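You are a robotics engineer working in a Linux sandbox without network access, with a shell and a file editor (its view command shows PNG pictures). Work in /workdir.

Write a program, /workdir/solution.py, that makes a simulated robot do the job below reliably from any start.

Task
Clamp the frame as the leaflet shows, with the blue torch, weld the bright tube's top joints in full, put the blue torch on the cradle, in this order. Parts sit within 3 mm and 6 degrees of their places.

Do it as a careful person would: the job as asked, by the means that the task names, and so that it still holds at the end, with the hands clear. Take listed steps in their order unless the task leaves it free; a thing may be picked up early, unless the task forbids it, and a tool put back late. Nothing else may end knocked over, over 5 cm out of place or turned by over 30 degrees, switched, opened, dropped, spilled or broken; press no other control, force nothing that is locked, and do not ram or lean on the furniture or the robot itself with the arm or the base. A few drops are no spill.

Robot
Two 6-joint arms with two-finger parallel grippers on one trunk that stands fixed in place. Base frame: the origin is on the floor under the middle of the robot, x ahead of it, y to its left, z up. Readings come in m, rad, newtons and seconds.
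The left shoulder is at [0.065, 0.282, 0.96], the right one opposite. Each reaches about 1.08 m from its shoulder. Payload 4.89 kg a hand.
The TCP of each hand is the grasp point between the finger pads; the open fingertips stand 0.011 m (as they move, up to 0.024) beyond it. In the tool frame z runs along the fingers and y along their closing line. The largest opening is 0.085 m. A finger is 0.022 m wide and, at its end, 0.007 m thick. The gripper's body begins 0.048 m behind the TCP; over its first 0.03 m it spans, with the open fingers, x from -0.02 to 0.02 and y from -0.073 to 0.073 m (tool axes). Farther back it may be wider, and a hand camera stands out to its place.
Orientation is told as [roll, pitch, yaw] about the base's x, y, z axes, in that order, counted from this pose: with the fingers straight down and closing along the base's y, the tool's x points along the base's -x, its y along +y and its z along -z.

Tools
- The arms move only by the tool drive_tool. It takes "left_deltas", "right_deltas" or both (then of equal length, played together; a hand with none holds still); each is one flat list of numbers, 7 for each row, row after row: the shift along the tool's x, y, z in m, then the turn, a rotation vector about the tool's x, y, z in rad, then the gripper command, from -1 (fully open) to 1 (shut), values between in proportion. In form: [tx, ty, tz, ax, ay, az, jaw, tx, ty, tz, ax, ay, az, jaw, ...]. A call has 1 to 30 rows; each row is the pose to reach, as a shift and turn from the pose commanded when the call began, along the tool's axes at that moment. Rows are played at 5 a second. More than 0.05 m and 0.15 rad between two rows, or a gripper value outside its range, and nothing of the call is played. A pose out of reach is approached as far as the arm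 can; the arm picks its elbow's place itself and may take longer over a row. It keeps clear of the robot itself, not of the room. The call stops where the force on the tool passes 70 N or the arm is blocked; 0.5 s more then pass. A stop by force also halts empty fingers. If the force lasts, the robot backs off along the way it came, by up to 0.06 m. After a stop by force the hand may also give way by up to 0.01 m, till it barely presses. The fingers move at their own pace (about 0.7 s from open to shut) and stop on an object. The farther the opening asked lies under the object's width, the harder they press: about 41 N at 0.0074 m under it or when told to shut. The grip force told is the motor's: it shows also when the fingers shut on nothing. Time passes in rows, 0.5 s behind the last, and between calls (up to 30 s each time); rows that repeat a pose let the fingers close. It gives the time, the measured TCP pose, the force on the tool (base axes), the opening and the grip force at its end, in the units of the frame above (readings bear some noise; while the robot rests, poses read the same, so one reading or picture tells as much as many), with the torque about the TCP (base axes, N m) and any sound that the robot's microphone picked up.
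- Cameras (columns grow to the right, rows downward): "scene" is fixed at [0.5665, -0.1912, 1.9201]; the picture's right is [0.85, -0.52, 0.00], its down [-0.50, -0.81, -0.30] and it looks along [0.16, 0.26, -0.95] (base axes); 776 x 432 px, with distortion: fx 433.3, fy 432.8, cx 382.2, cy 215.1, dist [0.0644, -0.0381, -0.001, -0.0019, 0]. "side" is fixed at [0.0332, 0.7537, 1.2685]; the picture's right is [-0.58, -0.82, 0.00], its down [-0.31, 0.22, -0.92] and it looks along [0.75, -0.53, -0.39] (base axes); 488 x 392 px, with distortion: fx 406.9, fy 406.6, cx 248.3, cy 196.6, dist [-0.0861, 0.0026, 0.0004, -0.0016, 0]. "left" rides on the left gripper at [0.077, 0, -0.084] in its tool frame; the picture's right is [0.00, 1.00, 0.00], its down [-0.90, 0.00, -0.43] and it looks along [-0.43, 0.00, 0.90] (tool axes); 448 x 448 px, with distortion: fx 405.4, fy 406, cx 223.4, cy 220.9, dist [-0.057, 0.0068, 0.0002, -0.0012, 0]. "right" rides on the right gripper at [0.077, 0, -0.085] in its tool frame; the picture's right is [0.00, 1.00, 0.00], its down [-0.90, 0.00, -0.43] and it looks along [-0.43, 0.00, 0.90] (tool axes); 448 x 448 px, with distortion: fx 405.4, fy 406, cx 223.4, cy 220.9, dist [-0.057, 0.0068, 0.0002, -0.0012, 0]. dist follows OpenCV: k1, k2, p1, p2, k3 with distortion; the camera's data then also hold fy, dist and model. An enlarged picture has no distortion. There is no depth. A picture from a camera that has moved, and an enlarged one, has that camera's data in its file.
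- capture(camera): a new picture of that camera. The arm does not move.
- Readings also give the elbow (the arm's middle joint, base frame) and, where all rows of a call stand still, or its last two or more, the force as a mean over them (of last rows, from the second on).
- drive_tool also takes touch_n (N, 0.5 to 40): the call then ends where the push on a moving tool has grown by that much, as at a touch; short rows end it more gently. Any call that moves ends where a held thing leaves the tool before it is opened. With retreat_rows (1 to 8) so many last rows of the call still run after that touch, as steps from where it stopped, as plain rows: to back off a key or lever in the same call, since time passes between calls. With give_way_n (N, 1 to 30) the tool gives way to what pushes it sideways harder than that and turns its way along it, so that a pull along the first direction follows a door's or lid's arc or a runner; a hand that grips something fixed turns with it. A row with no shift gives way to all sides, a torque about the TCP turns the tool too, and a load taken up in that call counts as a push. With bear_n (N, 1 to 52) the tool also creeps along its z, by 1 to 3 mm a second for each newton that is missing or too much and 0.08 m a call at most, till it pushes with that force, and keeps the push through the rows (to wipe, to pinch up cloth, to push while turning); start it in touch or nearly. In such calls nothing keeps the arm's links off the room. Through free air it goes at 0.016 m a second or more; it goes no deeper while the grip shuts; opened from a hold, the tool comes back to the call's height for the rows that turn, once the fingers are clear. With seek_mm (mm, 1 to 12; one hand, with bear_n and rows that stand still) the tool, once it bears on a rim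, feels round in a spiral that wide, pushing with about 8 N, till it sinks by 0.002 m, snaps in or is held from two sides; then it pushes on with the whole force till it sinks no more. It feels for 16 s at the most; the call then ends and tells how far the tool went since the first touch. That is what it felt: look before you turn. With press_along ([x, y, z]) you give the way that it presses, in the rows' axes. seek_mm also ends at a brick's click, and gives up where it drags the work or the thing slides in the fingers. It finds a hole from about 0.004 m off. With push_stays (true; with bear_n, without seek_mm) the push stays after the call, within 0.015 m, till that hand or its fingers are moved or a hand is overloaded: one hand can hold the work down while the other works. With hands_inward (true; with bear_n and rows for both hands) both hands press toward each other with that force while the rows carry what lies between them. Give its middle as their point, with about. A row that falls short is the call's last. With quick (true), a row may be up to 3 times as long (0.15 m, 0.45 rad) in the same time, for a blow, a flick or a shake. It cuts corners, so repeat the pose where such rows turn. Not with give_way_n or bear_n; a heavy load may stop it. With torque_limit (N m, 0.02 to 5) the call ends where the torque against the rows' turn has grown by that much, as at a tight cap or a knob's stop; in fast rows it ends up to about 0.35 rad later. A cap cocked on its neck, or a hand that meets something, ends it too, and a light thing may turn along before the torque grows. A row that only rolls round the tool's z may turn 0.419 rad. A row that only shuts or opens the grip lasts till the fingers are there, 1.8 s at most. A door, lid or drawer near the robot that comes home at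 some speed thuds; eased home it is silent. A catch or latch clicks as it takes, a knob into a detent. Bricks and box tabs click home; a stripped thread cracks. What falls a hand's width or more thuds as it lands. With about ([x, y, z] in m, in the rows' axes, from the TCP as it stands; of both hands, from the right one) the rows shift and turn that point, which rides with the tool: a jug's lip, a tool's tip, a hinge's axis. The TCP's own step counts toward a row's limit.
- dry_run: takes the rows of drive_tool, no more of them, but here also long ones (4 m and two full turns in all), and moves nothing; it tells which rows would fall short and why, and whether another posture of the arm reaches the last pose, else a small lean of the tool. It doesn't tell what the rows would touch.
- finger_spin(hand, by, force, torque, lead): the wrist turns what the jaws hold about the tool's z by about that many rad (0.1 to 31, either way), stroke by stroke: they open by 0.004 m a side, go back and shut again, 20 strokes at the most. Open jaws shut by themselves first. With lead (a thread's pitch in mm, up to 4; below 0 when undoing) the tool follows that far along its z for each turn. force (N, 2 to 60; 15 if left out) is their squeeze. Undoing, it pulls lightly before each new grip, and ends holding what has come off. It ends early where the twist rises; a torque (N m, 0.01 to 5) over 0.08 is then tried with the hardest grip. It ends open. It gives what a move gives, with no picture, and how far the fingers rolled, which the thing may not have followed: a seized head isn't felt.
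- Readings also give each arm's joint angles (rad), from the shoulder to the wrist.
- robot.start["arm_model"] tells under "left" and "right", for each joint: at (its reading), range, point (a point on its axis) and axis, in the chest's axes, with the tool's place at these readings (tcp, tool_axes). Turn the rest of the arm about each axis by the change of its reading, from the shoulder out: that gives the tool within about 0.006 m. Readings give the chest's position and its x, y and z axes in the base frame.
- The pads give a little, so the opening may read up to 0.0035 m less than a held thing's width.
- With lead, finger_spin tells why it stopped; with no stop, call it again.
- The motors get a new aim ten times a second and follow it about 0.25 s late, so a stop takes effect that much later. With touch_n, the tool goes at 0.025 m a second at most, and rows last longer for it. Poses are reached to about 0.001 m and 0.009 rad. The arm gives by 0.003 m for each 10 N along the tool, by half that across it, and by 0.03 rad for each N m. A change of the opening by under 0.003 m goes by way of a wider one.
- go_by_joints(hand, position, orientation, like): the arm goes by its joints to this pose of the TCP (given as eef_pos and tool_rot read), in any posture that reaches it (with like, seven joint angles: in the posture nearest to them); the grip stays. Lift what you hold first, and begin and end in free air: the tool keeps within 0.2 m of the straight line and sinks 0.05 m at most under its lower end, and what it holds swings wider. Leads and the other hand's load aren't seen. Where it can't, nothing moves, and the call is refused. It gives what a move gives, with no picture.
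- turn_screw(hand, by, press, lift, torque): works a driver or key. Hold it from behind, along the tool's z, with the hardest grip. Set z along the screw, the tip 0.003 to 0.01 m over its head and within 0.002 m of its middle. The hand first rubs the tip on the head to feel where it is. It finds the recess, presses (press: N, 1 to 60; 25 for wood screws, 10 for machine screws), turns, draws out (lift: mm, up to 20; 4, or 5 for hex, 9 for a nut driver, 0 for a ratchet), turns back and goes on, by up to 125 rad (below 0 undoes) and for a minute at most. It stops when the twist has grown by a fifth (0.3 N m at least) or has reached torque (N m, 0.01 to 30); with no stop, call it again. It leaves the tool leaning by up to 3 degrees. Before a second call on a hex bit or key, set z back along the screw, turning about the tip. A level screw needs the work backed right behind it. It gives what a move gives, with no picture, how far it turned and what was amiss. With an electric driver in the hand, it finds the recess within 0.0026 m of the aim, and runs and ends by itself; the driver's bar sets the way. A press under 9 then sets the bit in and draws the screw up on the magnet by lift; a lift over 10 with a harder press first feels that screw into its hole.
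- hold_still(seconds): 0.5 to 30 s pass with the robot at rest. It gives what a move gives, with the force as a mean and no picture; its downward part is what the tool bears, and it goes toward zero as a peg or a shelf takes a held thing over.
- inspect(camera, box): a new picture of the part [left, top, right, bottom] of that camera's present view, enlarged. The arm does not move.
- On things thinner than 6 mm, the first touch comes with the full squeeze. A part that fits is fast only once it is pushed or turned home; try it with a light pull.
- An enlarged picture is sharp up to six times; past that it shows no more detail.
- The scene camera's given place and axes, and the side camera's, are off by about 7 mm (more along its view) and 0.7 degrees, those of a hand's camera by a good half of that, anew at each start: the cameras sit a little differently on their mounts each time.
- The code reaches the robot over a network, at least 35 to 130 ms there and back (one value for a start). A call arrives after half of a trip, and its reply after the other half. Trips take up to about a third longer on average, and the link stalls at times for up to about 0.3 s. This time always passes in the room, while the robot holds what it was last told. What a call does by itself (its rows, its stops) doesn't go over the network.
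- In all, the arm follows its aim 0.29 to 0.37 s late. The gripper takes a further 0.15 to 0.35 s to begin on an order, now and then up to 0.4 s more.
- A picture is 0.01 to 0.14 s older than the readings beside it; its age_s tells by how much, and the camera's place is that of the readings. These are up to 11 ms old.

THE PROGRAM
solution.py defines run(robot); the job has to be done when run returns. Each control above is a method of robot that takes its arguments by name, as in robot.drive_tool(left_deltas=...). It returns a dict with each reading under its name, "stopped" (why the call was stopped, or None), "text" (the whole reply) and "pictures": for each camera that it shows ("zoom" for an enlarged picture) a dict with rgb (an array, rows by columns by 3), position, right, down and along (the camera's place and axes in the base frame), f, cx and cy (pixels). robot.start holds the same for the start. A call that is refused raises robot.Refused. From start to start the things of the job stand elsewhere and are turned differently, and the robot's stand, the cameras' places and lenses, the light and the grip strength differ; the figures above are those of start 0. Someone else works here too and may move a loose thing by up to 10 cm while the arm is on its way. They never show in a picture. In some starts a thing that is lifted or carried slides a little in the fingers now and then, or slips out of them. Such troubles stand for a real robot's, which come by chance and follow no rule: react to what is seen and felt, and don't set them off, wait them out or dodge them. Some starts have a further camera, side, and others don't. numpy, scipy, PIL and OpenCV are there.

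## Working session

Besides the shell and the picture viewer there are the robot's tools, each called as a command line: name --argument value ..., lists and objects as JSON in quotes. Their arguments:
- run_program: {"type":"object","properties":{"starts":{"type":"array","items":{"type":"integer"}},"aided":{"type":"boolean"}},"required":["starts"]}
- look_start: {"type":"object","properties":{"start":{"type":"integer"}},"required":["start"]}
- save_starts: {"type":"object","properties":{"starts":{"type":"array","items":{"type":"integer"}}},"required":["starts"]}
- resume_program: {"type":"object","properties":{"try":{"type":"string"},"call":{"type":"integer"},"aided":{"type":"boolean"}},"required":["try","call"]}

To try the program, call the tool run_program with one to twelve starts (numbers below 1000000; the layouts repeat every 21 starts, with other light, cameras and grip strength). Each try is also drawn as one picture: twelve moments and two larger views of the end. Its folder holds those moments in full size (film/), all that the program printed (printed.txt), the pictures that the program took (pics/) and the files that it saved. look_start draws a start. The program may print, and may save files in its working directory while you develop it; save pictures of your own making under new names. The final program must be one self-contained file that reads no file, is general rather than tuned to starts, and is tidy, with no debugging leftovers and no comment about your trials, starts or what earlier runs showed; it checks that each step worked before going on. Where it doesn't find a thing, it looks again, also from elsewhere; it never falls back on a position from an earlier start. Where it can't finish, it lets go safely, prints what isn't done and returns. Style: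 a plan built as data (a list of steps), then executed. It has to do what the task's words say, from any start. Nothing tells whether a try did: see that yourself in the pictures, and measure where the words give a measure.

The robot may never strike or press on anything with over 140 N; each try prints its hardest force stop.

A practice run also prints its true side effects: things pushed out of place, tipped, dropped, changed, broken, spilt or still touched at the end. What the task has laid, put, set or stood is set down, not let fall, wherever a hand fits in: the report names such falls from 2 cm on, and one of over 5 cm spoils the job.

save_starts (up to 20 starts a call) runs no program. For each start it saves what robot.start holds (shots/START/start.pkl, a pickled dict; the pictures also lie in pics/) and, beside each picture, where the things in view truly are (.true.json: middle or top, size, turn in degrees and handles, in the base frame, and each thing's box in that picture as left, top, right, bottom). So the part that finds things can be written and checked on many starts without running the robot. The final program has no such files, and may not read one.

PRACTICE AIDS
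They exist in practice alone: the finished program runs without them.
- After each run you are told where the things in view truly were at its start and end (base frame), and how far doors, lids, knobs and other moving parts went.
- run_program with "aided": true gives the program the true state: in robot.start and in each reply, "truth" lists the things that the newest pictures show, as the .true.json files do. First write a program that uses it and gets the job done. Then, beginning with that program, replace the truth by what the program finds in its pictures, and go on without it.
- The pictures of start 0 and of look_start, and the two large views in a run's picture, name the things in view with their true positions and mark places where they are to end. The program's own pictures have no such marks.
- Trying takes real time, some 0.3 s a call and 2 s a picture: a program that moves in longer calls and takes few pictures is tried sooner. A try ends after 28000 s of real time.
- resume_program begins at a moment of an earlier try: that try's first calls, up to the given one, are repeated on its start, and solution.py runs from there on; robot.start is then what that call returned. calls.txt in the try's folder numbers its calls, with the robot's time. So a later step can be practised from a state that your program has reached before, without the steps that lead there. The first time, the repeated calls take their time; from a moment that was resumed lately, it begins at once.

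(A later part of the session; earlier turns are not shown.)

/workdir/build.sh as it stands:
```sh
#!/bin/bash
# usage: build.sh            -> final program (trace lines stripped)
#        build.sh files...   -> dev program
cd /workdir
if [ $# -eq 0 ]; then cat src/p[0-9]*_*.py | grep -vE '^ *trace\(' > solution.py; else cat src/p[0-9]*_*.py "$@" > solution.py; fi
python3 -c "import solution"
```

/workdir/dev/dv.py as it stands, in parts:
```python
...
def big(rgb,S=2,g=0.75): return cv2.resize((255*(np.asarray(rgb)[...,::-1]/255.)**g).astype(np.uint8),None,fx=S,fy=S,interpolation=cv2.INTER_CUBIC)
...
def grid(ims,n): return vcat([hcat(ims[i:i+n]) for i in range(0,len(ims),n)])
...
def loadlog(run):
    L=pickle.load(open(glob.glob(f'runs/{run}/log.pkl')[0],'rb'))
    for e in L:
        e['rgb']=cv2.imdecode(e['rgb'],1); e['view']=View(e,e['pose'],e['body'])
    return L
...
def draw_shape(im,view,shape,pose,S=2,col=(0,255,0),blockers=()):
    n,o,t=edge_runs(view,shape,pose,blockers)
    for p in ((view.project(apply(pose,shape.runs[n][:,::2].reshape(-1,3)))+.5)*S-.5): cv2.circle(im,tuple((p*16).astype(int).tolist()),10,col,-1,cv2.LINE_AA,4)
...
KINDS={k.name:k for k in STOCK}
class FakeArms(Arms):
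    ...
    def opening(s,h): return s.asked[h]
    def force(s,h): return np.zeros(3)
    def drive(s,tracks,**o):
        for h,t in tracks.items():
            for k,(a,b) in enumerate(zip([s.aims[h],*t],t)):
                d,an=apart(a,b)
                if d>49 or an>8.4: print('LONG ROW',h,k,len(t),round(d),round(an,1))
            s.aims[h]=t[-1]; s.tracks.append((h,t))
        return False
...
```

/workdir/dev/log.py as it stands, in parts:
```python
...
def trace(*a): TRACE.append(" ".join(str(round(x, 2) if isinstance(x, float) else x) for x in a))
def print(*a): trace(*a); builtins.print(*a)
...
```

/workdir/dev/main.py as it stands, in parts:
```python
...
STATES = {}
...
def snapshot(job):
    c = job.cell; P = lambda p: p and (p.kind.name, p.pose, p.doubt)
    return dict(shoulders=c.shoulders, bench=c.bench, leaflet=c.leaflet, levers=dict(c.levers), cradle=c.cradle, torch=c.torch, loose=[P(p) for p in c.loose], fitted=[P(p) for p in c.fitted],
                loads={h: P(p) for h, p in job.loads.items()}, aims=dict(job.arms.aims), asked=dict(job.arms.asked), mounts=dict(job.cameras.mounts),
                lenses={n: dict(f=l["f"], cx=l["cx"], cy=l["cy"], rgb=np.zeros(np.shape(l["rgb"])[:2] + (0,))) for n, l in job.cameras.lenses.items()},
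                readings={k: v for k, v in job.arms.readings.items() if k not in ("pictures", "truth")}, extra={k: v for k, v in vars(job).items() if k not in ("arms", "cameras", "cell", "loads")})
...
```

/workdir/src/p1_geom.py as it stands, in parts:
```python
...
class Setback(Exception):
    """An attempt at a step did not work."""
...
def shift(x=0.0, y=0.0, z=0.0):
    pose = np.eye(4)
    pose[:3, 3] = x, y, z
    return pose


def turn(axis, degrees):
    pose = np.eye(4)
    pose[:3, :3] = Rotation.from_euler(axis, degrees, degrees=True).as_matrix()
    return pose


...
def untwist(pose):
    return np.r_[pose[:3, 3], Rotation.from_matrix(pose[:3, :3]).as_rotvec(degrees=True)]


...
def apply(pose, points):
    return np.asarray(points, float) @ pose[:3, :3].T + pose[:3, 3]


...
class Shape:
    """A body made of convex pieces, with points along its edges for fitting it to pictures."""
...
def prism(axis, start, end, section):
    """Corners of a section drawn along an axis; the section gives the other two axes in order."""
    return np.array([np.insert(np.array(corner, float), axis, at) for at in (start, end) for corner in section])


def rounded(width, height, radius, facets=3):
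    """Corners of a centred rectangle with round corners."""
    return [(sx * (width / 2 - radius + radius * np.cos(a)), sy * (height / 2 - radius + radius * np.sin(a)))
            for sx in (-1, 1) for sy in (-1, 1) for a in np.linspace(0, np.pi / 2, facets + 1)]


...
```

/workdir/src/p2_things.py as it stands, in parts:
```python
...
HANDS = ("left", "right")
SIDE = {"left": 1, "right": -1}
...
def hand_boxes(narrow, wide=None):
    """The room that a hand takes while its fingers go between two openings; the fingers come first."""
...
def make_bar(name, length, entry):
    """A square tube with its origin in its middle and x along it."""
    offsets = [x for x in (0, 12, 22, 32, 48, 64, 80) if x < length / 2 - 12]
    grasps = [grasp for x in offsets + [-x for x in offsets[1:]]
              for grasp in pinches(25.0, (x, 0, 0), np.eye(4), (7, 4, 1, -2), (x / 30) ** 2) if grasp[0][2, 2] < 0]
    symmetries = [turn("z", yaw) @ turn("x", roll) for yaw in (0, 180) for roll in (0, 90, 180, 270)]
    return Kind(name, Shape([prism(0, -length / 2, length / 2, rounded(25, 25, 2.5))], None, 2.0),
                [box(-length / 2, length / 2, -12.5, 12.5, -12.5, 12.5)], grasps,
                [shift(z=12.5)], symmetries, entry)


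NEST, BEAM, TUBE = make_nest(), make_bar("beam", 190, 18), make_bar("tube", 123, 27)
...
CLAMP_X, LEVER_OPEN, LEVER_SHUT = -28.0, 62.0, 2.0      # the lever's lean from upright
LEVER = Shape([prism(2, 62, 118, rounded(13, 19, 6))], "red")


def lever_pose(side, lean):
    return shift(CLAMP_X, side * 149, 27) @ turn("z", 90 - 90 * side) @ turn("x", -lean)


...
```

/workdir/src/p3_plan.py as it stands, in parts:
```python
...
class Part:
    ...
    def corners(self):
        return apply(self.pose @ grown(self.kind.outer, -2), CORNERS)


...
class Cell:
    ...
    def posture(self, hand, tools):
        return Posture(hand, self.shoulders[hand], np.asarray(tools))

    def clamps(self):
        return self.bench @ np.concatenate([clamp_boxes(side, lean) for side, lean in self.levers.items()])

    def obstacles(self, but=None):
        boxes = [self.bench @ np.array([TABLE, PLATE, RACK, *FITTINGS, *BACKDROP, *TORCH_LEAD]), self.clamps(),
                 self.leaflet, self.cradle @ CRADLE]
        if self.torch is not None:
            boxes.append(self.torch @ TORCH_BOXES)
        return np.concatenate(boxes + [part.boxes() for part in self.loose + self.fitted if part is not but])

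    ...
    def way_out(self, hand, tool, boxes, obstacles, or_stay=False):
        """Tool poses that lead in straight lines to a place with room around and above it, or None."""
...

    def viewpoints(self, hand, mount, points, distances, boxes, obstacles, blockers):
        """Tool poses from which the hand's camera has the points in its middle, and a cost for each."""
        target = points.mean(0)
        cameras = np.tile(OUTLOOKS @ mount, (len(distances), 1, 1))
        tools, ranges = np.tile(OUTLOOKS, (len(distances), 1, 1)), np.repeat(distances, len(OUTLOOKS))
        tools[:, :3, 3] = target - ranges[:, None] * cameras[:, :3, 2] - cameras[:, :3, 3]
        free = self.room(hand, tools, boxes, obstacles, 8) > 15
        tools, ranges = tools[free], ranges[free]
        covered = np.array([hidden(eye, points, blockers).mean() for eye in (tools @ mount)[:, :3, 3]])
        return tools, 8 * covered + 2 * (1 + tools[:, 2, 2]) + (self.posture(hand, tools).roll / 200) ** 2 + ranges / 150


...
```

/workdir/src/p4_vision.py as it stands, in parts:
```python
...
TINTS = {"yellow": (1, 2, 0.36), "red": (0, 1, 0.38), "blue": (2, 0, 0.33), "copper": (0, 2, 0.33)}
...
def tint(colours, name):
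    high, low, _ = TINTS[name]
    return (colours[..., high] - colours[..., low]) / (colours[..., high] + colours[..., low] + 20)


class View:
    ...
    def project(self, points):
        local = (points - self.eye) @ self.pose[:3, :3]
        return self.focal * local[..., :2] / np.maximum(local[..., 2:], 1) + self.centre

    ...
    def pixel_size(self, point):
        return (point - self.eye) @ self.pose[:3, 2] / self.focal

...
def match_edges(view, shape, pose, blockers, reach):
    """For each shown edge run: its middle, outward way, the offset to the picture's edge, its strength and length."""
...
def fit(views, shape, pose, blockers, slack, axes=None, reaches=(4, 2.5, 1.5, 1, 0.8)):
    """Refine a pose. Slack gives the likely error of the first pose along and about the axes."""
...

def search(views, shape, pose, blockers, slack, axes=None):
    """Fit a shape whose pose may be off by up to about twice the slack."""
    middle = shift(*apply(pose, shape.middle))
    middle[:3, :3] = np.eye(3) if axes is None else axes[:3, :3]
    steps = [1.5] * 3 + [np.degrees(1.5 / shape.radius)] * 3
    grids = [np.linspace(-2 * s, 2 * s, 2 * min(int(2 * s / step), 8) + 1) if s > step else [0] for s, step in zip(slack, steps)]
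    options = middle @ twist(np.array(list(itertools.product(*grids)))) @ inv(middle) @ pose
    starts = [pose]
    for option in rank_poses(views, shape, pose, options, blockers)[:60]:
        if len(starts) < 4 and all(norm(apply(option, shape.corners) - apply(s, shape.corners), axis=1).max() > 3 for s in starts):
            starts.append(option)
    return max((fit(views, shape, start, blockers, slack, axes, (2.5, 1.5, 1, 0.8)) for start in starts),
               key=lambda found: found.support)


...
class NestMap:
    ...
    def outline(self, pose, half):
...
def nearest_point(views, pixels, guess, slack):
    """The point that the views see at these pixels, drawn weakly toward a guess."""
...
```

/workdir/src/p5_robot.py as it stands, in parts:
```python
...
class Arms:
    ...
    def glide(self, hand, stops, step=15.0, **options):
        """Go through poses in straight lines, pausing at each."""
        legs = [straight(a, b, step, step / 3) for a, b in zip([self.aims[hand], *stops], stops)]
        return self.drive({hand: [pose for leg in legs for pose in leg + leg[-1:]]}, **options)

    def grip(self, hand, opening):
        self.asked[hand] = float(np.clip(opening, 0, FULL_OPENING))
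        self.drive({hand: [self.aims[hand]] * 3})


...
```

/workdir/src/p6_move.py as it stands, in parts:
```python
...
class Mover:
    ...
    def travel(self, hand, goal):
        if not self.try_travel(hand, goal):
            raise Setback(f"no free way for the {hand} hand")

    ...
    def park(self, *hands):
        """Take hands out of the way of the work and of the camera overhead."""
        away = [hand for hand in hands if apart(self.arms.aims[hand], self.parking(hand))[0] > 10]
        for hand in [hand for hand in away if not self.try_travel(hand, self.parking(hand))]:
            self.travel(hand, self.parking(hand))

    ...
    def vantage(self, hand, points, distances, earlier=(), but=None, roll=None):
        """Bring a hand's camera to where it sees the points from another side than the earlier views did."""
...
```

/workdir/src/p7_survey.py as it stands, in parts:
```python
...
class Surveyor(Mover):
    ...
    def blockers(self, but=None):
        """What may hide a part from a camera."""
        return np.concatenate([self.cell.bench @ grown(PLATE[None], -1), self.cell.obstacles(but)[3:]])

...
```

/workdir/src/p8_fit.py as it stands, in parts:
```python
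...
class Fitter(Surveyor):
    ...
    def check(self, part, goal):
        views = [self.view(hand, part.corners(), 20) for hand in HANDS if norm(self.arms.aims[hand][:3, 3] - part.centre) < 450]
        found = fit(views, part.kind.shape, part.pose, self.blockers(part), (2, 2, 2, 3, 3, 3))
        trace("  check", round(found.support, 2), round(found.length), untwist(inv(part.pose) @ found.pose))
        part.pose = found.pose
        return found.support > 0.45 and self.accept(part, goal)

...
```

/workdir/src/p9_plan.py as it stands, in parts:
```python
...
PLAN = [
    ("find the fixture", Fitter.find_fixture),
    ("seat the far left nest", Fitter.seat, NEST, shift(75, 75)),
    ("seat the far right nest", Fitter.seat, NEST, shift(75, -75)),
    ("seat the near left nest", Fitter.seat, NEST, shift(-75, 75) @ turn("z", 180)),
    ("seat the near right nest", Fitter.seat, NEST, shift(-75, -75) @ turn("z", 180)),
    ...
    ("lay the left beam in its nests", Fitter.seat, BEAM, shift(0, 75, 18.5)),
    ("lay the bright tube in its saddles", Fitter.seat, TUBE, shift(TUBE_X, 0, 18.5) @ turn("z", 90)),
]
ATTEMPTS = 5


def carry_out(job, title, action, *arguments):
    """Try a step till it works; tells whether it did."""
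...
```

```bash
cd /workdir; for s in 0 9 3 2; do echo "--- $s"; grep -E "examine (beam|tube)|== [5-7]|moved$|met some|load .*|check" runs/012_start$s/trace.txt | sed -n '/== 5/,$p' | cut -c1-150 | head -40; done
```

```text
--- 0
== 5 lay the right beam in its nests   call 161 view 56 t 367 real 459
   examine beam 0.67 999 [-0.08  0.58 -0.07 -0.02 -0.    0.1 ] [-12.09 352.12 -19.58]
  load 2 0.67 592 [ 0.18  0.04  0.62 -0.23  0.09 -0.19] [0.13 0.12 0.13 0.65 0.11 0.11]
  check 0.69 593 [-0.13 -0.23 -0.87 -1.54 -0.12 -0.09]
== 6 lay the left beam in its nests   call 192 view 66 t 430 real 531
   examine beam 0.52 946 [ 0.06 -0.85 -0.03 -0.   -0.01 -0.  ] [ 70.27 482.02 -19.53]
   examine beam 0.56 946 [-0.17 -0.39 -0.01  0.   -0.    0.09] [ 69.97 482.45 -19.52]
  load 2 0.55 652 [ 0.97  0.29 -1.55 -0.01 -0.48 -0.35] [0.12 0.11 0.14 0.65 0.12 0.11]
  check 0.62 673 [ 0.51 -0.1  -2.09  0.14  0.82 -0.16]
== 7 lay the bright tube in its saddles   call 231 view 81 t 510 real 618
   examine tube 0.66 699 [-0.48 -0.42 -0.06 -0.01  0.01  0.06] [-168.15  393.52  -19.56]
  load 2 0.73 579 [-0.45  0.05  0.35 -0.19 -0.36 -0.4 ] [0.09 0.11 0.12 0.55 0.14 0.13]
  check 0.8 556 [-0.18  0.07  0.39  1.34 -0.05 -0.17]
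--- 9
== 5 lay the right beam in its nests   call 140 view 52 t 318 real 415
   examine beam 0.49 915 [-0.62 -0.7  -0.04  0.01 -0.01 -0.06] [ 60.36 271.45 -19.54]
   examine beam 0.55 915 [-0.74 -0.96 -0.09  0.01 -0.01 -0.08] [ 60.36 271.17 -19.59]
   examine beam 0.6 916 [-0.43 -0.87 -0.09  0.01 -0.01 -0.06] [ 60.61 271.38 -19.59]
  load 2 0.57 621 [-0.59  0.55  0.6   0.3  -0.23  0.02] [0.13 0.14 0.15 0.64 0.12 0.11]
  check 0.69 621 [ 0.1   0.96 -0.96  0.31 -0.02 -0.16]
== 6 lay the left beam in its nests   call 186 view 72 t 418 real 546
   examine beam 0.54 891 [ 0.09 -0.18 -0.07 -0.    0.    0.07] [-82.51 412.74 -19.57]
   examine beam 0.63 901 [ 0.36  0.34 -0.09  0.    0.    0.03] [-83.05 412.95 -19.59]
  load 2 0.59 673 [ 0.14 -0.05  0.68 -0.24  0.31 -0.44] [0.13 0.11 0.13 0.64 0.1  0.11]
  check 0.57 673 [ 0.38  0.6  -0.84  0.79  0.14 -0.28]
== 7 lay the bright tube in its saddles   call 225 view 87 t 497 real 636
   examine tube 0.52 655 [ 0.07  0.71 -0.06 -0.01  0.   -0.58] [-125.27  236.97  -19.56]
   examine tube 0.53 652 [-0.23  0.77 -0.06 -0.01  0.   -0.54] [-125.57  236.93  -19.56]
   examine tube 0.55 654 [-0.29  0.64 -0.03 -0.   -0.   -0.65] [-125.58  236.79  -19.53]
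  load 2 0.71 570 [ 0.16  0.08 -0.75  0.57 -0.94 -0.27] [0.1  0.11 0.13 0.57 0.15 0.14]
  check 0.77 557 [ 0.16  0.49  0.12  0.72  0.22 -0.15]
--- 3
== 5 lay the right beam in its nests   call 199 view 66 t 473 real 592
   examine beam 0.64 735 [-0.05 -0.51  0.03  0.01  0.03  0.17] [ 39.5  282.7  -19.48]
  load 1 0.96 218 [ 1.44  0.2   2.24  0.05 -0.38  0.25] [0.25 0.16 1.11 0.69 1.11 0.13]
   examine beam 0.54 956 [ 1.12 -0.29  0.08 -0.01 -0.05  0.1 ] [-11.37  -0.59  10.71]
   examine beam 0.6 848 [ 0.27 -0.72 -0.06  0.    0.   -0.21] [-12.    -0.87  12.43]
lay the right beam in its nests: the hand met something on its way in
   examine beam 0.58 834 [-0.06 -0.48 -0.09  0.    0.   -0.19] [13.73 15.35 12.41]
  load 2 0.7 594 [ 0.64  0.37  0.56  0.48  0.66 -0.03] [0.16 0.12 0.13 0.65 0.14 0.13]
  check 0.64 613 [-0.92  0.9  -0.53  7.02 -0.09 -0.13]
   examine beam 0.59 789 [ 0.43 -1.83  0.04  0.02 -0.    0.28] [ -0.3  -73.91  17.01]
  load 1 0.96 240 [-0.16  0.43  4.24  0.13  0.15  0.06] [4.   0.12 0.58 0.68 0.82 0.1 ]
   examine beam 0.53 879 [ 0.87 -0.48  0.2  -0.    0.03  0.08] [-13.32  -0.72   9.93]
   examine beam 0.58 850 [ 3.81 -0.62 -0.11  0.    0.01 -0.08] [-13.68  -0.31  12.39]
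  load 2 0.6 672 [ 0.21 -0.05  1.16  0.51 -0.15  0.41] [0.13 0.11 0.13 0.64 0.11 0.11]
  check 0.61 614 [ 0.16  0.87 -0.91  6.39  0.09  0.15]
   examine beam 0.46 671 [-0.35 -1.81  0.04 -0.    0.03 -1.02] [ -0.32 -74.66  17.49]
   examine beam 0.38 778 [-3.01 -1.01  0.12 -0.   -0.   -0.28] [-24.95 -77.24  12.62]
--- 2
== 5 lay the right beam in its nests   call 194 view 67 t 446 real 578
   examine beam 0.66 791 [ 0.1   0.69 -0.02  0.01  0.02  0.29] [ 16.71 296.77 -19.52]
lay the right beam in its nests: the beam has moved
   examine beam 0.58 830 [-0.28  0.2  -0.1   0.01 -0.01  0.02] [ 17.19 297.16 -19.6 ]
lay the right beam in its nests: the beam has moved
   examine beam 0.61 830 [-0.13  0.75 -0.12  0.01 -0.01 -0.08] [ 16.94 296.65 -19.63]
  load 2 0.63 708 [-0.16 -0.3   1.02  0.06  0.07 -0.19] [0.12 0.07 0.14 0.43 0.07 0.35]
  check 0.8 628 [ 0.31 -0.09 -0.14  0.41  0.04  0.  ]
== 6 lay the left beam in its nests   call 245 view 89 t 551 real 705
   examine beam 0.8 874 [ 0.19 -0.41  0.15  0.    0.05 -0.24] [ 55.34 372.26 -20.09]
  load 2 0.71 676 [-0.04 -0.    1.41  0.21 -0.49  0.4 ] [0.13 0.11 0.13 0.63 0.11 0.15]
  check 0.65 678 [ 0.06 -0.03  1.4  -0.72  0.75  0.56]
== 7 lay the bright tube in its saddles   call 275 view 99 t 610 real 776
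   examine tube 0.64 712 [ 0.19  0.98 -0.02 -0.01 -0.01  0.04] [ 51.59 471.07 -19.52]
  load 1 0.88 247 [-0.53  0.07  0.85 -0.01 -0.54 -0.03] [0.21 0.15 0.71 0.59 0.56 0.19]
   examine tube 0.65 633 [-0.38  0.    0.03  0.01  0.02  0.27] [-149.1   319.54  -20.36]
  load 2 0.82 541 [ 1.24  0.2  -2.01  0.05 -0.28  0.09] [0.1  0.11 0.08 0.47 0.12 0.21]
  check 0.69 512 [ 0.66  0.91 -0.04  3.25  0.27  0.04]
```

```bash
cd /workdir; cat > dev/t_bar.py <<'EOF'
exec(open('dev/dv.py').read())
L=loadlog('012_start4')
for i,e in enumerate(L[60:75],60): print(i,e['camera'],e['tag'],e['t'])
L1=loadlog('012_start1')
for i,e in enumerate(L1[51:68],51): print(i,e['camera'],e['tag'],e['t'])
EOF
timeout 200 python3 -u dev/t_bar.py
```

```text
60 scene lay the right beam in its nests 401.4
61 scene lay the right beam in its nests 401.4
62 scene lay the right beam in its nests 401.4
63 left lay the right beam in its nests 407.6
64 left lay the right beam in its nests 410.8
65 left lay the right beam in its nests 419.9
66 left lay the right beam in its nests 423.0
67 scene lay the right beam in its nests 427.6
68 scene lay the right beam in its nests 427.6
69 scene lay the right beam in its nests 427.6
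70 left lay the right beam in its nests 436.7
71 left lay the right beam in its nests 439.9
72 left lay the right beam in its nests 448.6
73 left lay the right beam in its nests 451.7
74 scene lay the right beam in its nests 456.3
51 scene lay the right beam in its nests 349.4
52 scene lay the right beam in its nests 349.4
53 scene lay the right beam in its nests 349.4
54 left lay the right beam in its nests 354.4
55 left lay the right beam in its nests 357.8
56 left lay the right beam in its nests 362.9
57 left lay the right beam in its nests 380.8
58 right lay the right beam in its nests 385.3
59 left lay the right beam in its nests 398.6
60 right lay the right beam in its nests 398.6
61 scene lay the right beam in its nests 409.1
62 scene lay the right beam in its nests 409.1
63 scene lay the right beam in its nests 409.1
64 right lay the right beam in its nests 416.0
65 right lay the right beam in its nests 421.7
66 scene lay the right beam in its nests 427.4
67 scene lay the right beam in its nests 427.4
```

```bash
cd /workdir; cat > dev/t_bar.py <<'EOF'
exec(open('dev/dv.py').read())
ims=[]
for run,ns,pose in (('012_start4',(65,66),shift(193,251,-19.5)@turn('z',94)),('012_start1',(64,65),shift(1,-75.5,18.5))):
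    L=loadlog(run)
    for n in ns:
        e=L[n]; v=e['view']; im=big(e['rgb'],1.6,0.6); P=e['bench']@pose
        r=match_edges(v,BEAM.shape,P,(),1.0)
        for m,o,off,s in zip(*r[:4]):
            p=(v.project(m)+.5)*1.6-.5; cv2.circle(im,tuple((p*16).astype(int).tolist()),22,(0,255,0) if s>.7 and abs(off)<.6 else (0,255,255) if s>.7 else (0,0,255),-1,cv2.LINE_AA,4)
        ims.append(im)
cv2.imwrite('m1.png',grid(ims,2))
EOF
timeout 200 python3 -u dev/t_bar.py
```

```text
(no output)
```

View /workdir/m1.png

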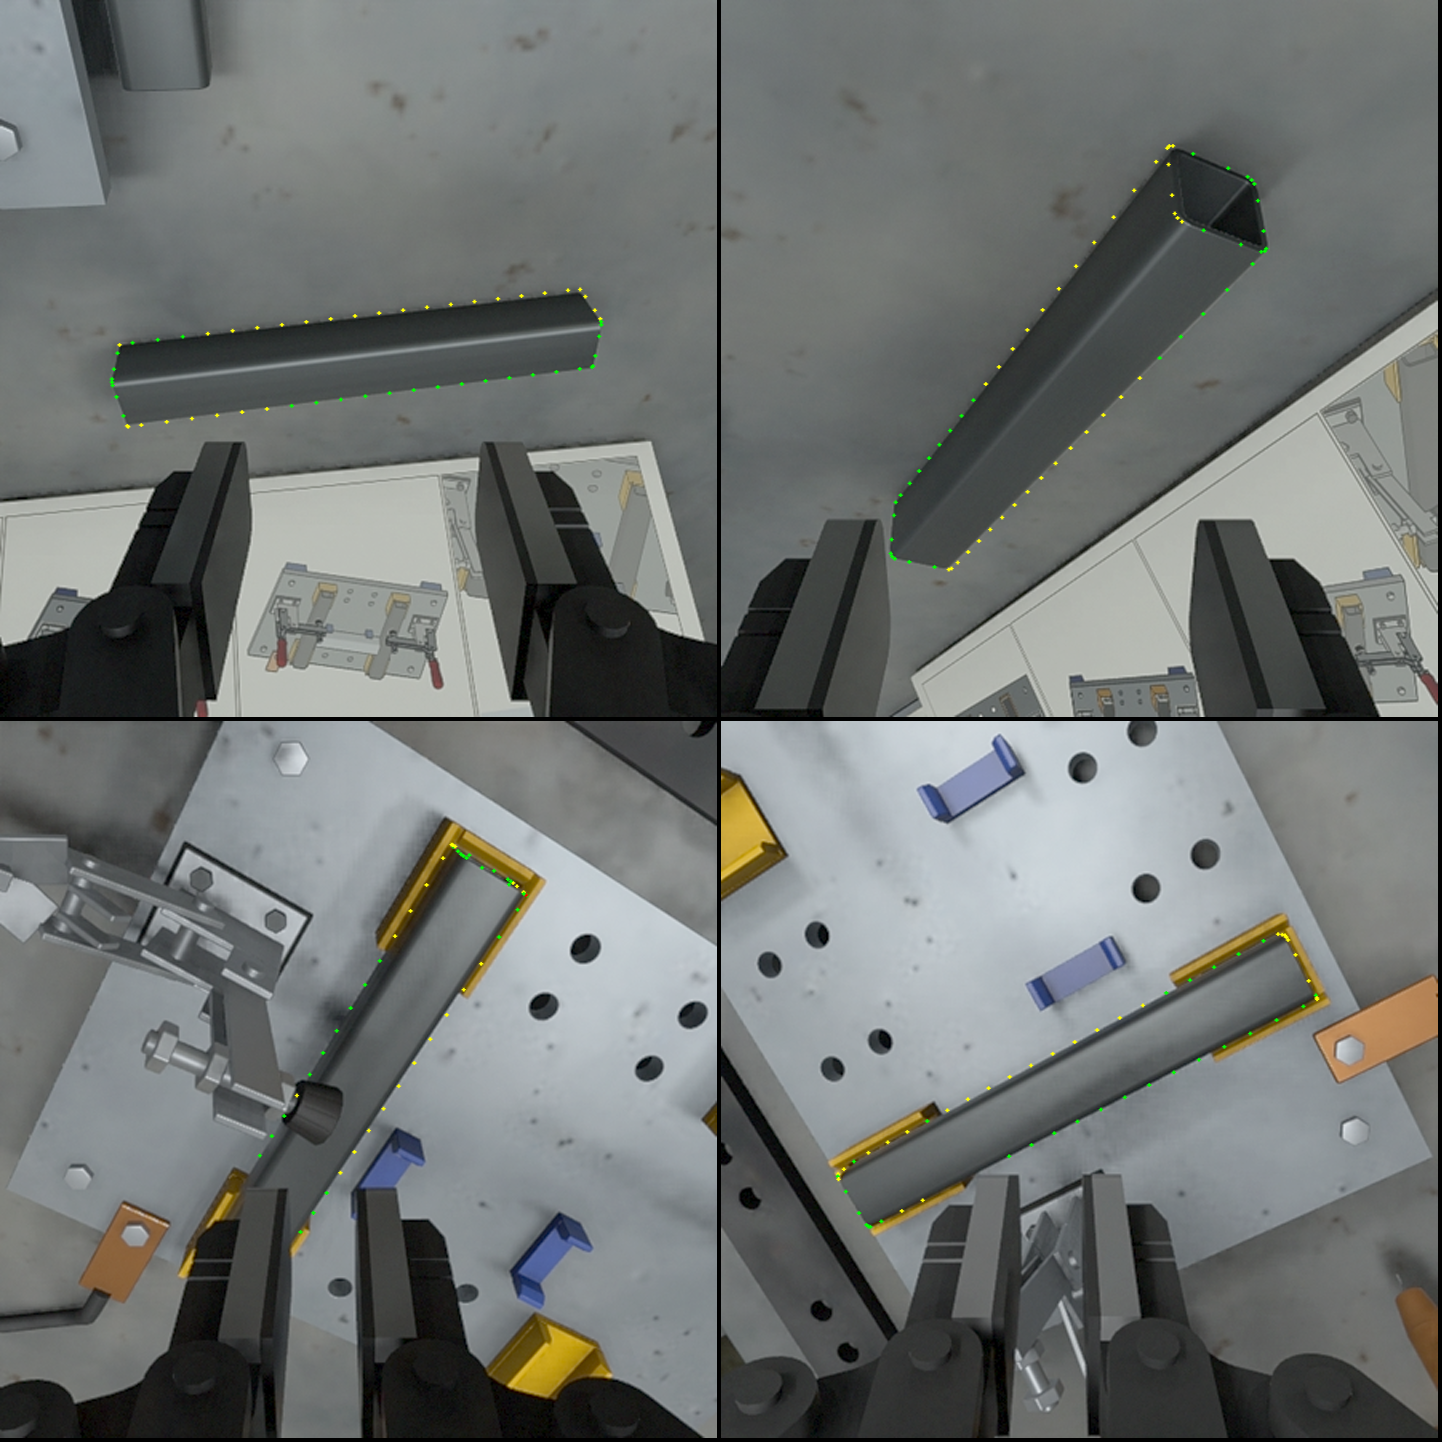

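```bash
cd /workdir; cat > dev/t_bar2.py <<'EOF'
exec(open('dev/dv.py').read())
cases=[]
for s in (0,1,2,3,4,9):
    L=loadlog(f'012_start{s}')
    for i in range(len(L)-1):
        a,b=L[i],L[i+1]
        if a['camera']=='scene' or b['camera']=='scene' or a['points'] is None or b['points'] is None or len(a['points'])!=8 or any(a['loads'].values()): continue
        if not np.allclose(a['points'],b['points']): continue
        for k,p,d in a['loose']:
            if k!='nest' and np.allclose(Part(KINDS[k],p).corners(),a['points']) and abs((inv(a['bench'])@p)[2,3]+19.5)<1: cases.append((s,i,k,p,[a['view'],b['view']]))
print(len(cases))
pickle.dump([(s,i,k,p) for s,i,k,p,v in cases],open('dev/barcases.pkl','wb'))
cases=cases[::2]
for w,r,dl in ((25,2.5,0),(25,3.5,0),(25,4.5,0),(24.4,2.5,0),(24.4,3.5,0),(24,2.5,0),(24,3.5,0),(24.4,3.5,1)):
    sh={k:Shape([prism(0,-l/2,l/2,rounded(w,w,r))],None,2.0) for k,l in (('beam',190-dl),('tube',123-dl))}
    F=[fit(v,sh[k],p,(),(2,2,1,0.5,0.5,1.5),p,reaches=(2.5,1.5,1,.8)) for s,i,k,p,v in cases]
    print(w,r,dl,np.round([f.support for f in F],2).tolist(),round(np.mean([f.support for f in F]),3),'dz',round(np.mean([f.pose[2,3]-c[3][2,3] for f,c in zip(F,cases)]),2))
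EOF
timeout 500 python3 -u dev/t_bar2.py
```

```text
30
25 2.5 0 [0.75, 0.56, 0.7, 0.64, 0.79, 0.7, 0.67, 0.67, 0.63, 0.63, 0.63, 0.56, 0.62, 0.63, 0.73] 0.661 dz -0.45
25 3.5 0 [0.78, 0.73, 0.83, 0.86, 0.79, 0.86, 0.75, 0.75, 0.73, 0.75, 0.73, 0.82, 0.83, 0.66, 0.75] 0.774 dz 0.05
25 4.5 0 [0.77, 0.77, 0.78, 0.82, 0.82, 0.88, 0.76, 0.74, 0.75, 0.66, 0.71, 0.84, 0.85, 0.66, 0.85] 0.778 dz 0.34
24.4 2.5 0 [0.78, 0.76, 0.85, 0.87, 0.81, 0.84, 0.78, 0.79, 0.73, 0.78, 0.74, 0.84, 0.86, 0.72, 0.79] 0.794 dz 0.14
24.4 3.5 0 [0.78, 0.77, 0.79, 0.77, 0.78, 0.81, 0.76, 0.76, 0.73, 0.67, 0.72, 0.85, 0.88, 0.7, 0.85] 0.774 dz 0.45
24 2.5 0 [0.77, 0.8, 0.8, 0.81, 0.78, 0.83, 0.77, 0.78, 0.76, 0.74, 0.72, 0.84, 0.87, 0.74, 0.86] 0.792 dz 0.45
24 3.5 0 [0.77, 0.68, 0.67, 0.66, 0.76, 0.71, 0.64, 0.65, 0.62, 0.63, 0.62, 0.67, 0.65, 0.71, 0.72] 0.677 dz 0.74
24.4 3.5 1 [0.74, 0.73, 0.83, 0.73, 0.78, 0.64, 0.76, 0.76, 0.78, 0.68, 0.72, 0.71, 0.81, 0.87, 0.84] 0.757 dz 0.57
```

```bash
cd /workdir; python3 - <<'EOF'
import re
def sub(f,a,b):
    s=open(f).read(); assert s.count(a)==1,(f,a,s.count(a)); open(f,'w').write(s.replace(a,b))
sub('src/p2_things.py','rounded(25, 25, 2.5)','rounded(24.7, 24.7, 3.3)')
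sub('src/p2_things.py','''LEVER = Shape([prism(2, 62, 118, rounded(13, 19, 6))], "red")
''','''LEVER = Shape([prism(2, 62, 118, rounded(13, 19, 6))], "red")
LEVER_OPENING = 40.0
LEVER_GRASPS = np.array([shift(z=102) @ turn("z", closing) @ turn("y", 180 + tilt)
                         for closing in range(0, 360, 90) for tilt in range(-60, 61, 15)])
''')
sub('src/p3_plan.py','''    def viewpoints(self''','''    def lever_way(self, side):
        """A hand, its grasp of a lever and its way in, such that the lever's whole swing is free; or None."""
        lean, boxes, options = self.levers[side], hand_boxes(LEVER_OPENING), []
        for hand in HANDS:
            costs = 3 * np.abs(LEVER_GRASPS[:, 0, 1]) + 2 * (SIDE[hand] != side)
            for passing in np.linspace(LEVER_SHUT - 2, lean, 7):
                self.levers[side] = passing
                tools = self.bench @ lever_pose(side, passing) @ LEVER_GRASPS
                room = self.room(hand, tools, boxes, self.obstacles(), 10)
                costs += np.where(room > 3, 1 + tools[:, 2, 2] + np.abs(self.posture(hand, tools).roll) / 900 - room / 50, np.inf)
            options += [(cost, hand, grasp, tool) for cost, grasp, tool in zip(costs, LEVER_GRASPS, tools) if cost < np.inf]
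        for _, hand, grasp, tool in sorted(options, key=lambda option: option[0]):
            way = self.way_out(hand, tool, boxes, self.obstacles())
            if way:
                return hand, grasp, way[::-1] + [tool]
        return None

    def viewpoints(self''')
sub('src/p8_fit.py','''        found = fit(views, part.kind.shape, part.pose, self.blockers(part), (2, 2, 2, 3, 3, 3))
        trace("  check"''','''        found = fit(views, part.kind.shape, goal, self.blockers(part), (1.5, 1.5, 1.5, 0.2, 1, 1), goal)
        trace("  check"''')
EOF
cat > src/p8a_clamp.py <<'EOF'


# ------------------------------------------------------------------------------------------- clamps

class Clamper(Fitter):
    """Shuts the toggle clamps."""

    def see_lever(self, side):
        """Measure how far a lever leans, from overhead or else with a hand's camera."""
        cell, leans = self.cell, np.arange(LEVER_SHUT - 6, LEVER_OPEN + 6)
        poses = np.array([cell.bench @ lever_pose(side, lean) for lean in leans])
        swept = np.concatenate([apply(pose, LEVER.corners[::8]) for pose in poses[::12]])
        self.park(*HANDS)
        for camera in ("scene", *HANDS):
            if camera == "scene" or self.vantage(camera, swept, (300, 360)):
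                view = self.view(camera, swept, 20)
                pose = max(poses, key=lambda pose: filled(view, LEVER, pose))
                found = fit([view], LEVER, pose, (), (1, 3, 1, 2, 0.5, 0.5), pose)
                x, y, z = apply(inv(cell.bench @ lever_pose(side, 0)) @ found.pose, (0, 0, 105))
                trace("   lever", side, camera, filled(view, LEVER, pose), found.support, found.length, x, np.degrees(np.arctan2(y, z)), np.hypot(y, z))
                if found.support > 0.5 and abs(x) < 4:
                    cell.levers[side] = np.degrees(np.arctan2(y, z))
                    return cell.levers[side]
        raise Setback("the lever is not in sight")

    def clamp(self, side):
        cell, arms = self.cell, self.arms
        for _ in range(3):
            lean = self.see_lever(side)
            if lean < LEVER_SHUT + 3:
                return
            way = cell.lever_way(side)
            if way is None:
                raise Setback("no hand can swing the lever")
            hand, grasp, way_in = way
            trace("  lever way", hand, untwist(grasp))
            self.reach_in(hand, LEVER_OPENING, way_in)
            arms.grip(hand, 0)
            trace("  grip", arms.opening(hand), arms.force(hand))
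            try:
                for stage in np.linspace(lean, LEVER_SHUT - 3, 14)[1:]:
                    arms.drive({hand: [cell.bench @ lever_pose(side, stage) @ grasp] * 3})
                    trace("  swing", stage, untwist(inv(cell.bench @ lever_pose(side, 0)) @ arms.tool(hand) @ inv(grasp)), arms.force(hand), arms.readings[hand + "_wrist_torque"], arms.opening(hand))
            finally:
                arms.grip(hand, LEVER_OPENING)
                cell.levers[side] = -untwist(inv(cell.bench @ lever_pose(side, 0)) @ arms.tool(hand) @ inv(grasp))[3]
        raise Setback("the clamp does not stay shut")

    def reach_in(self, hand, opening, way_in):
        self.arms.grip(hand, opening)
        self.travel(hand, way_in[0])
        if self.arms.glide(hand, way_in[1:], 5, touch_n=8):
            raise Setback("the hand met something on its way in")
EOF
python3 - <<'EOF'
def sub(f,a,b):
    s=open(f).read(); assert s.count(a)==1,(f,a,s.count(a)); open(f,'w').write(s.replace(a,b))
sub('/workdir/src/p4_vision.py','''def search(views''','''def filled(view, shape, pose):
    """The area, in square mm, by which a shape's colour outweighs the other colours within its outline."""
    mask = np.zeros(view.image.shape[:2], np.uint8)
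    for piece in shape.pieces:
        cv2.fillConvexPoly(mask, cv2.convexHull(view.project(apply(pose, piece)).round().astype(np.int32)), 1)
    tinted = tint(view.image[mask > 0], shape.colour) > TINTS[shape.colour][2]
    return (2 * tinted.sum() - tinted.size) * view.pixel_size(pose[:3, 3]) ** 2


def search(views''')
sub('/workdir/src/p9_plan.py','''turn("z", 90)),
]''','''turn("z", 90)),
    ("shut the right clamp", Clamper.clamp, -1),
    ("shut the left clamp", Clamper.clamp, 1),
]''')
EOF
mv src/p9_plan.py src/p99_plan.py; ls src/p[0-9]*_*.py
cat > dev/mkresume.py <<'EOF'
"usage: mkresume.py run step [last]  -> dev/resume.py"
import sys,pickle,base64
S=pickle.load(open(f'runs/{sys.argv[1]}/states.pkl','rb')); n=int(sys.argv[2])
open('dev/resume.py','w').write("\nRESUME=%r\n"%base64.b64encode(pickle.dumps((n,S[n]))).decode()+(f"LAST_STEP={sys.argv[3]}\n" if len(sys.argv)>3 else ""))
print('call',S[n]['calls'],'steps',sorted(S))
EOF
python3 dev/mkresume.py 012_start9 8; tail -3 runs/012_start9/calls.txt
```

```text
src/p1_geom.py
src/p2_things.py
src/p3_plan.py
src/p4_vision.py
src/p5_robot.py
src/p6_move.py
src/p7_survey.py
src/p8_fit.py
src/p8a_clamp.py
src/p99_plan.py
call 271 steps [0, 1, 2, 3, 4, 5, 6, 7, 8]
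269 586.7 s drive_tool
270 586.8 s inspect
271 586.9 s inspect
```

```bash
cd /workdir; cat > dev/e7.py <<'EOF'

def experiment(job):
    for n in (8, 9):
        TAG[0] = PLAN[n][0]; trace("==", PLAN[n][0], job.arms.robot.calls, job.arms.robot.t)
        carry_out(job, *PLAN[n])
    STATES[10] = dict(snapshot(job), calls=job.arms.robot.calls)
    cell = job.cell; TAG[0] = "torch"
    pts = apply(cell.torch, [(x, y, z) for x in (-130, 155) for y in (-20, 20) for z in (-70, 30)])
    job.view("scene", pts, 30)
    for focus, ranges in (([(-100, 0, 0), (50, 0, 25), (150, 0, -65)], (330, 380)), ([(90, 0, 10), (150, 0, -65)], (200, 240)), ([(-20, 0, 25), (50, 0, 25)], (190, 220))):
        p = apply(cell.torch, focus); seen = []
        for k in range(4):
            if job.vantage("right", p, ranges, seen):
                seen.append(job.view("right", p, 35))
    job.park("right")
EOF
./build.sh dev/log.py dev/main.py dev/resume.py dev/e7.py
```

```text
(no output)
```

resume_program --try "012_start9" --call 271 --aided true

```text
start 9: the program ran to its end; ended at 800 s after 97 calls; force stops 0; side effects: none; picture: runs/013_start9/film.png
truly, at the start (base frame, m): yellow nest middle [0.676, 0.232, 0.757], turned 0.0 degrees; yellow nest middle [0.676, 0.142, 0.757], turned 0.0 degrees; yellow nest middle [0.656, -0.232, 0.756], turned -108.0 degrees; yellow nest middle [0.835, -0.19, 0.756], turned 104.0 degrees; dark beam middle [0.905, 0.372, 0.752], turned -156.0 degrees; dark beam middle [0.762, 0.513, 0.752], turned 97.0 degrees; bright tube middle [0.72, 0.337, 0.752], turned -159.0 degrees; blue torch middle [0.925, -0.259, 0.806], turned -90.0 degrees; cradle top [0.925, -0.27, 0.813], turned -90.0 degrees; left fixture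 clamp arm middle [0.817, 0.218, 0.861], turned to 80.0 degrees (shut -2.0, open 82.0); left fixture clamp lever middle [0.817, 0.313, 0.833], turned to 60.0 degrees (shut 0.0, open 60.0); right fixture clamp arm middle [0.817, -0.018, 0.861], turned to 80.0 degrees (shut -2.0, open 82.0); right fixture clamp lever middle [0.817, -0.113, 0.833], turned to 60.0 degrees (shut 0.0, open 60.0)
truly, at the end (base frame, m): yellow nest middle [0.922, 0.175, 0.776], turned 90.0 degrees; yellow nest middle [0.767, 0.175, 0.776], turned -90.0 degrees; yellow nest middle [0.767, 0.025, 0.776], turned -90.0 degrees; yellow nest middle [0.923, 0.025, 0.776], turned 90.0 degrees; dark beam middle [0.844, 0.025, 0.79], turned 180.0 degrees; dark beam middle [0.783, 0.465, 0.752], turned 101.0 degrees; bright tube middle [0.87, 0.1, 0.79], turned -90.0 degrees; blue torch middle [0.925, -0.259, 0.806], turned -90.0 degrees; cradle top [0.925, -0.27, 0.813], turned -90.0 degrees; left fixture clamp lever middle [0.817, 0.313, 0.833], turned to 60.0 degrees (shut 0.0, open 60.0); left fixture clamp arm middle [0.817, 0.218, 0.861], turned to 80.0 degrees (shut -2.0, open 82.0); right fixture clamp arm middle [0.817, -0.018, 0.861], turned to 80.0 degrees (shut -2.0, open 82.0)
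truly, parts that move: left fixture clamp arm turns from -2 (shut) to 82 (open) degrees: 80 at the start, 80 to 80 on the way, 80 at the end; left fixture clamp lever turns from 0 (shut) to 60 (open) degrees: 60 at the start, 60 to 60 on the way, 60 at the end; right fixture clamp arm turns from -2 (shut) to 82 (open) degrees: 80 at the start, 80 to 80 on the way, 80 at the end; right fixture clamp lever turns from 0 (shut) to 60 (open) degrees: 60 at the start, 60 to 60 on the way, 60 at the end; blue torch trigger slides from 0 (shut) to 5 (open) mm: -0 at the start, -0 to -0 on the way, -0 at the end; orange welder switch turns from 0 (shut) to 90 (open) degrees: 90 at the start, 90 to 90 on the way, 90 at the end; orange welder dial turns from -120 (shut) to 120 (open) degrees: -0 at the start, -0 to -0 on the way, -0 at the end
shut the right clamp: the lever is not in sight
shut the right clamp: the lever is not in sight
shut the right clamp: the lever is not in sight
shut the right clamp: the lever is not in sight
shut the right clamp: the lever is not in sight
shut the left clamp: the lever is not in sight
shut the left clamp: the lever is not in sight
shut the left clamp: the lever is not in sight
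shut the left clamp: the lever is not in sight
shut the left clamp: the lever is not in sight
```

```bash
cd /workdir; head -12 runs/013_start9/trace.txt | cut -c1-200; ls runs/013_start9; head -3 runs/013_start9/calls.txt
```

```text
== shut the right clamp 271 0
   lever -1 scene 625.56 0.34 191.9 0.63 64.31 105.28
   lever -1 left 575.93 0.45 138.85 -0.86 64.12 108.26
   lever -1 right 721.19 0.41 184.69 -0.6 63.07 104.47
shut the right clamp: the lever is not in sight
   lever -1 scene 625.56 0.32 191.9 0.61 64.17 105.28
   lever -1 left 564.04 0.43 148.95 -0.98 63.83 108.53
   lever -1 right 742.15 0.42 184.69 -0.52 63.26 104.4
shut the right clamp: the lever is not in sight
   lever -1 scene 627.42 0.37 191.9 0.62 64.13 105.27
   lever -1 left 570.75 0.43 148.95 -0.97 64.51 108.46
   lever -1 right 734.61 0.43 184.69 -0.98 63.36 104.48
calls.txt
film
film.png
log.pkl
pics
printed.txt
solution.py
states.pkl
trace.txt
1 2.7 s drive_tool
2 2.8 s inspect
3 4.2 s inspect
```

```bash
cd /workdir; cat > dev/t_lv.py <<'EOF'
exec(open('dev/dv.py').read())
L=loadlog('013_start9'); ims=[]
for n in (0,1,2,15,16,17):
    e=L[n]; v=e['view']; im=big(e['rgb'],1,0.7)
    draw_shape(im,v,LEVER,e['bench']@lever_pose(-1 if n<15 else 1,62),1); ims.append(im)
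cv2.imwrite('m1.png',grid(ims,3))
EOF
timeout 200 python3 -u dev/t_lv.py
```

```text
(no output)
```

View /workdir/m1.png

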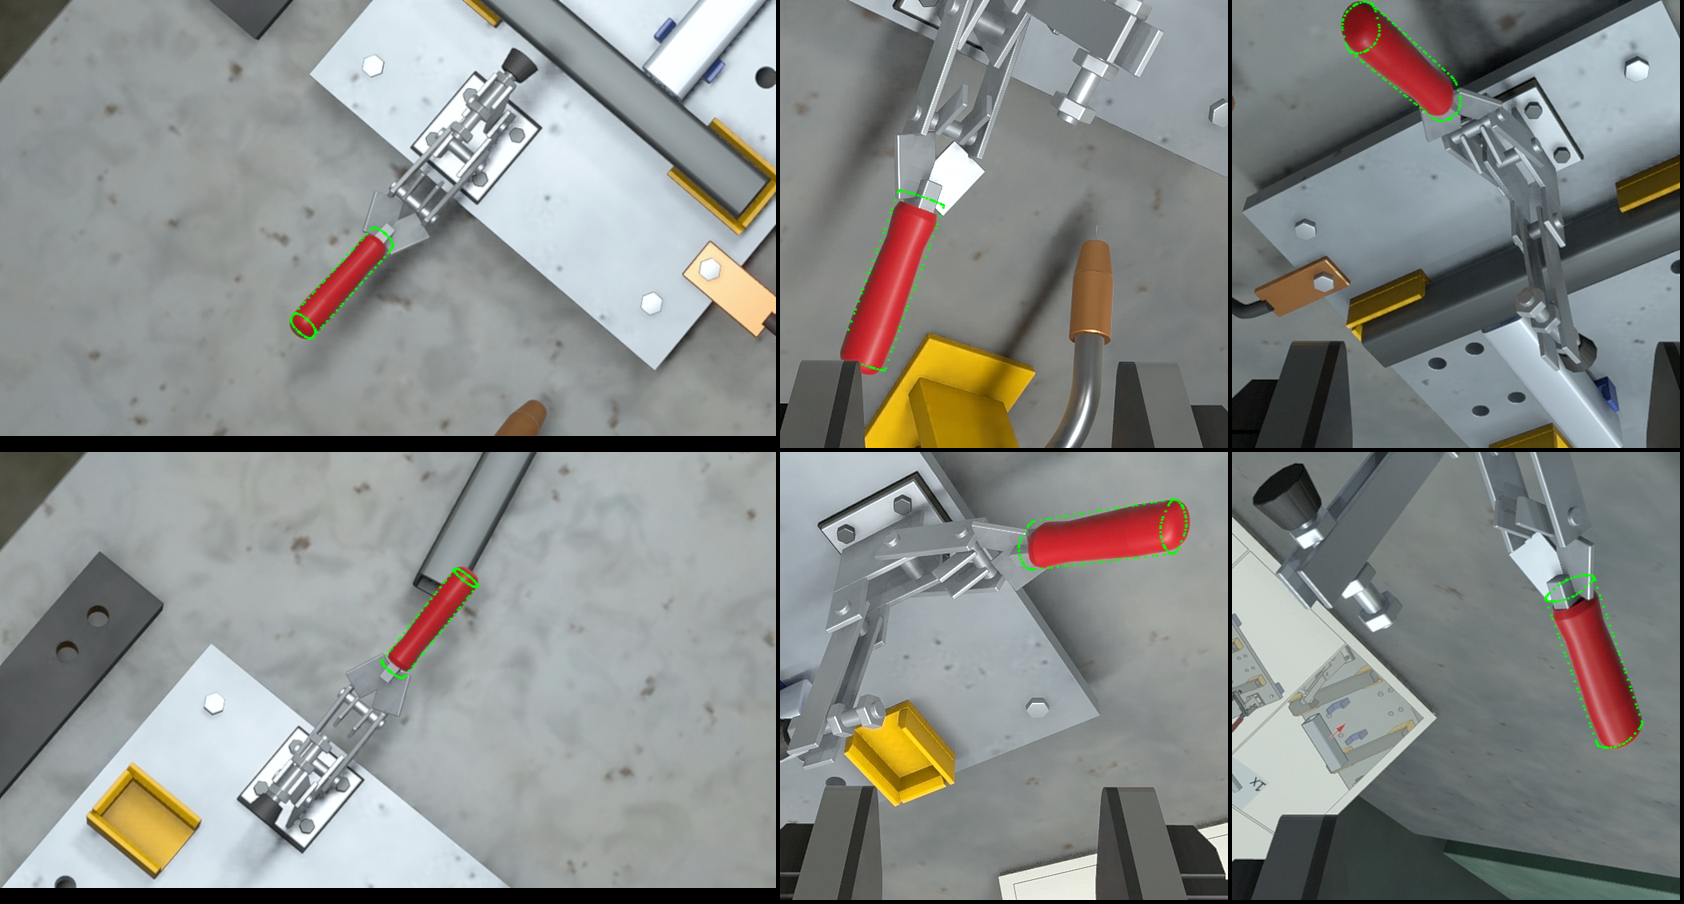

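```bash
cd /workdir; cat > dev/t_lv.py <<'EOF'
exec(open('dev/dv.py').read())
L=loadlog('013_start9')
def cen(v):
    m=(tint(v.image,'red')>0.38)&(v.image[...,1]<1.3*v.image[...,2]+10); lab,n=ndimage.label(m); k=np.argmax(np.bincount(lab.ravel())[1:])+1
    return np.array(ndimage.center_of_mass(lab==k))[::-1],(lab==k).sum()
for side,ns in ((-1,(0,2)),(1,(15,16,17))):
    vs=[L[n]['view'] for n in ns]; b=L[0]['bench']
    p=nearest_point(vs,[cen(v)[0] for v in vs],apply(b@lever_pose(side,62),(0,0,90)),(100,100,100))
    q=apply(inv(b@lever_pose(side,0)),p); print(q,np.degrees(np.arctan2(q[1],q[2])),np.hypot(q[1],q[2]),[round(cen(v)[1]*v.pixel_size(p)**2) for v in vs],[v.project(p)-cen(v)[0] for v in vs])
T=[e for e in L if e['tag']=='torch']; print(len(T),L.index(T[0]) if 0 else len(L)-len(T))
cv2.imwrite('m1.png',grid([big(e['rgb'],1,0.7) for e in T[1:]],4))
EOF
timeout 200 python3 -u dev/t_lv.py
```

```text
[-0.3 83.3 43.4] 62.48191927309189 93.88230413041587 [698, 621] [array([0.3, 1.9]), array([2.6, 0.3])]
[ 0.  83.3 44.2] 62.04151689481032 94.29144311331349 [705, 773, 687] [array([ 0.9, -0.5]), array([-1.3, -0.8]), array([-0.8, -0. ])]
13 30
```

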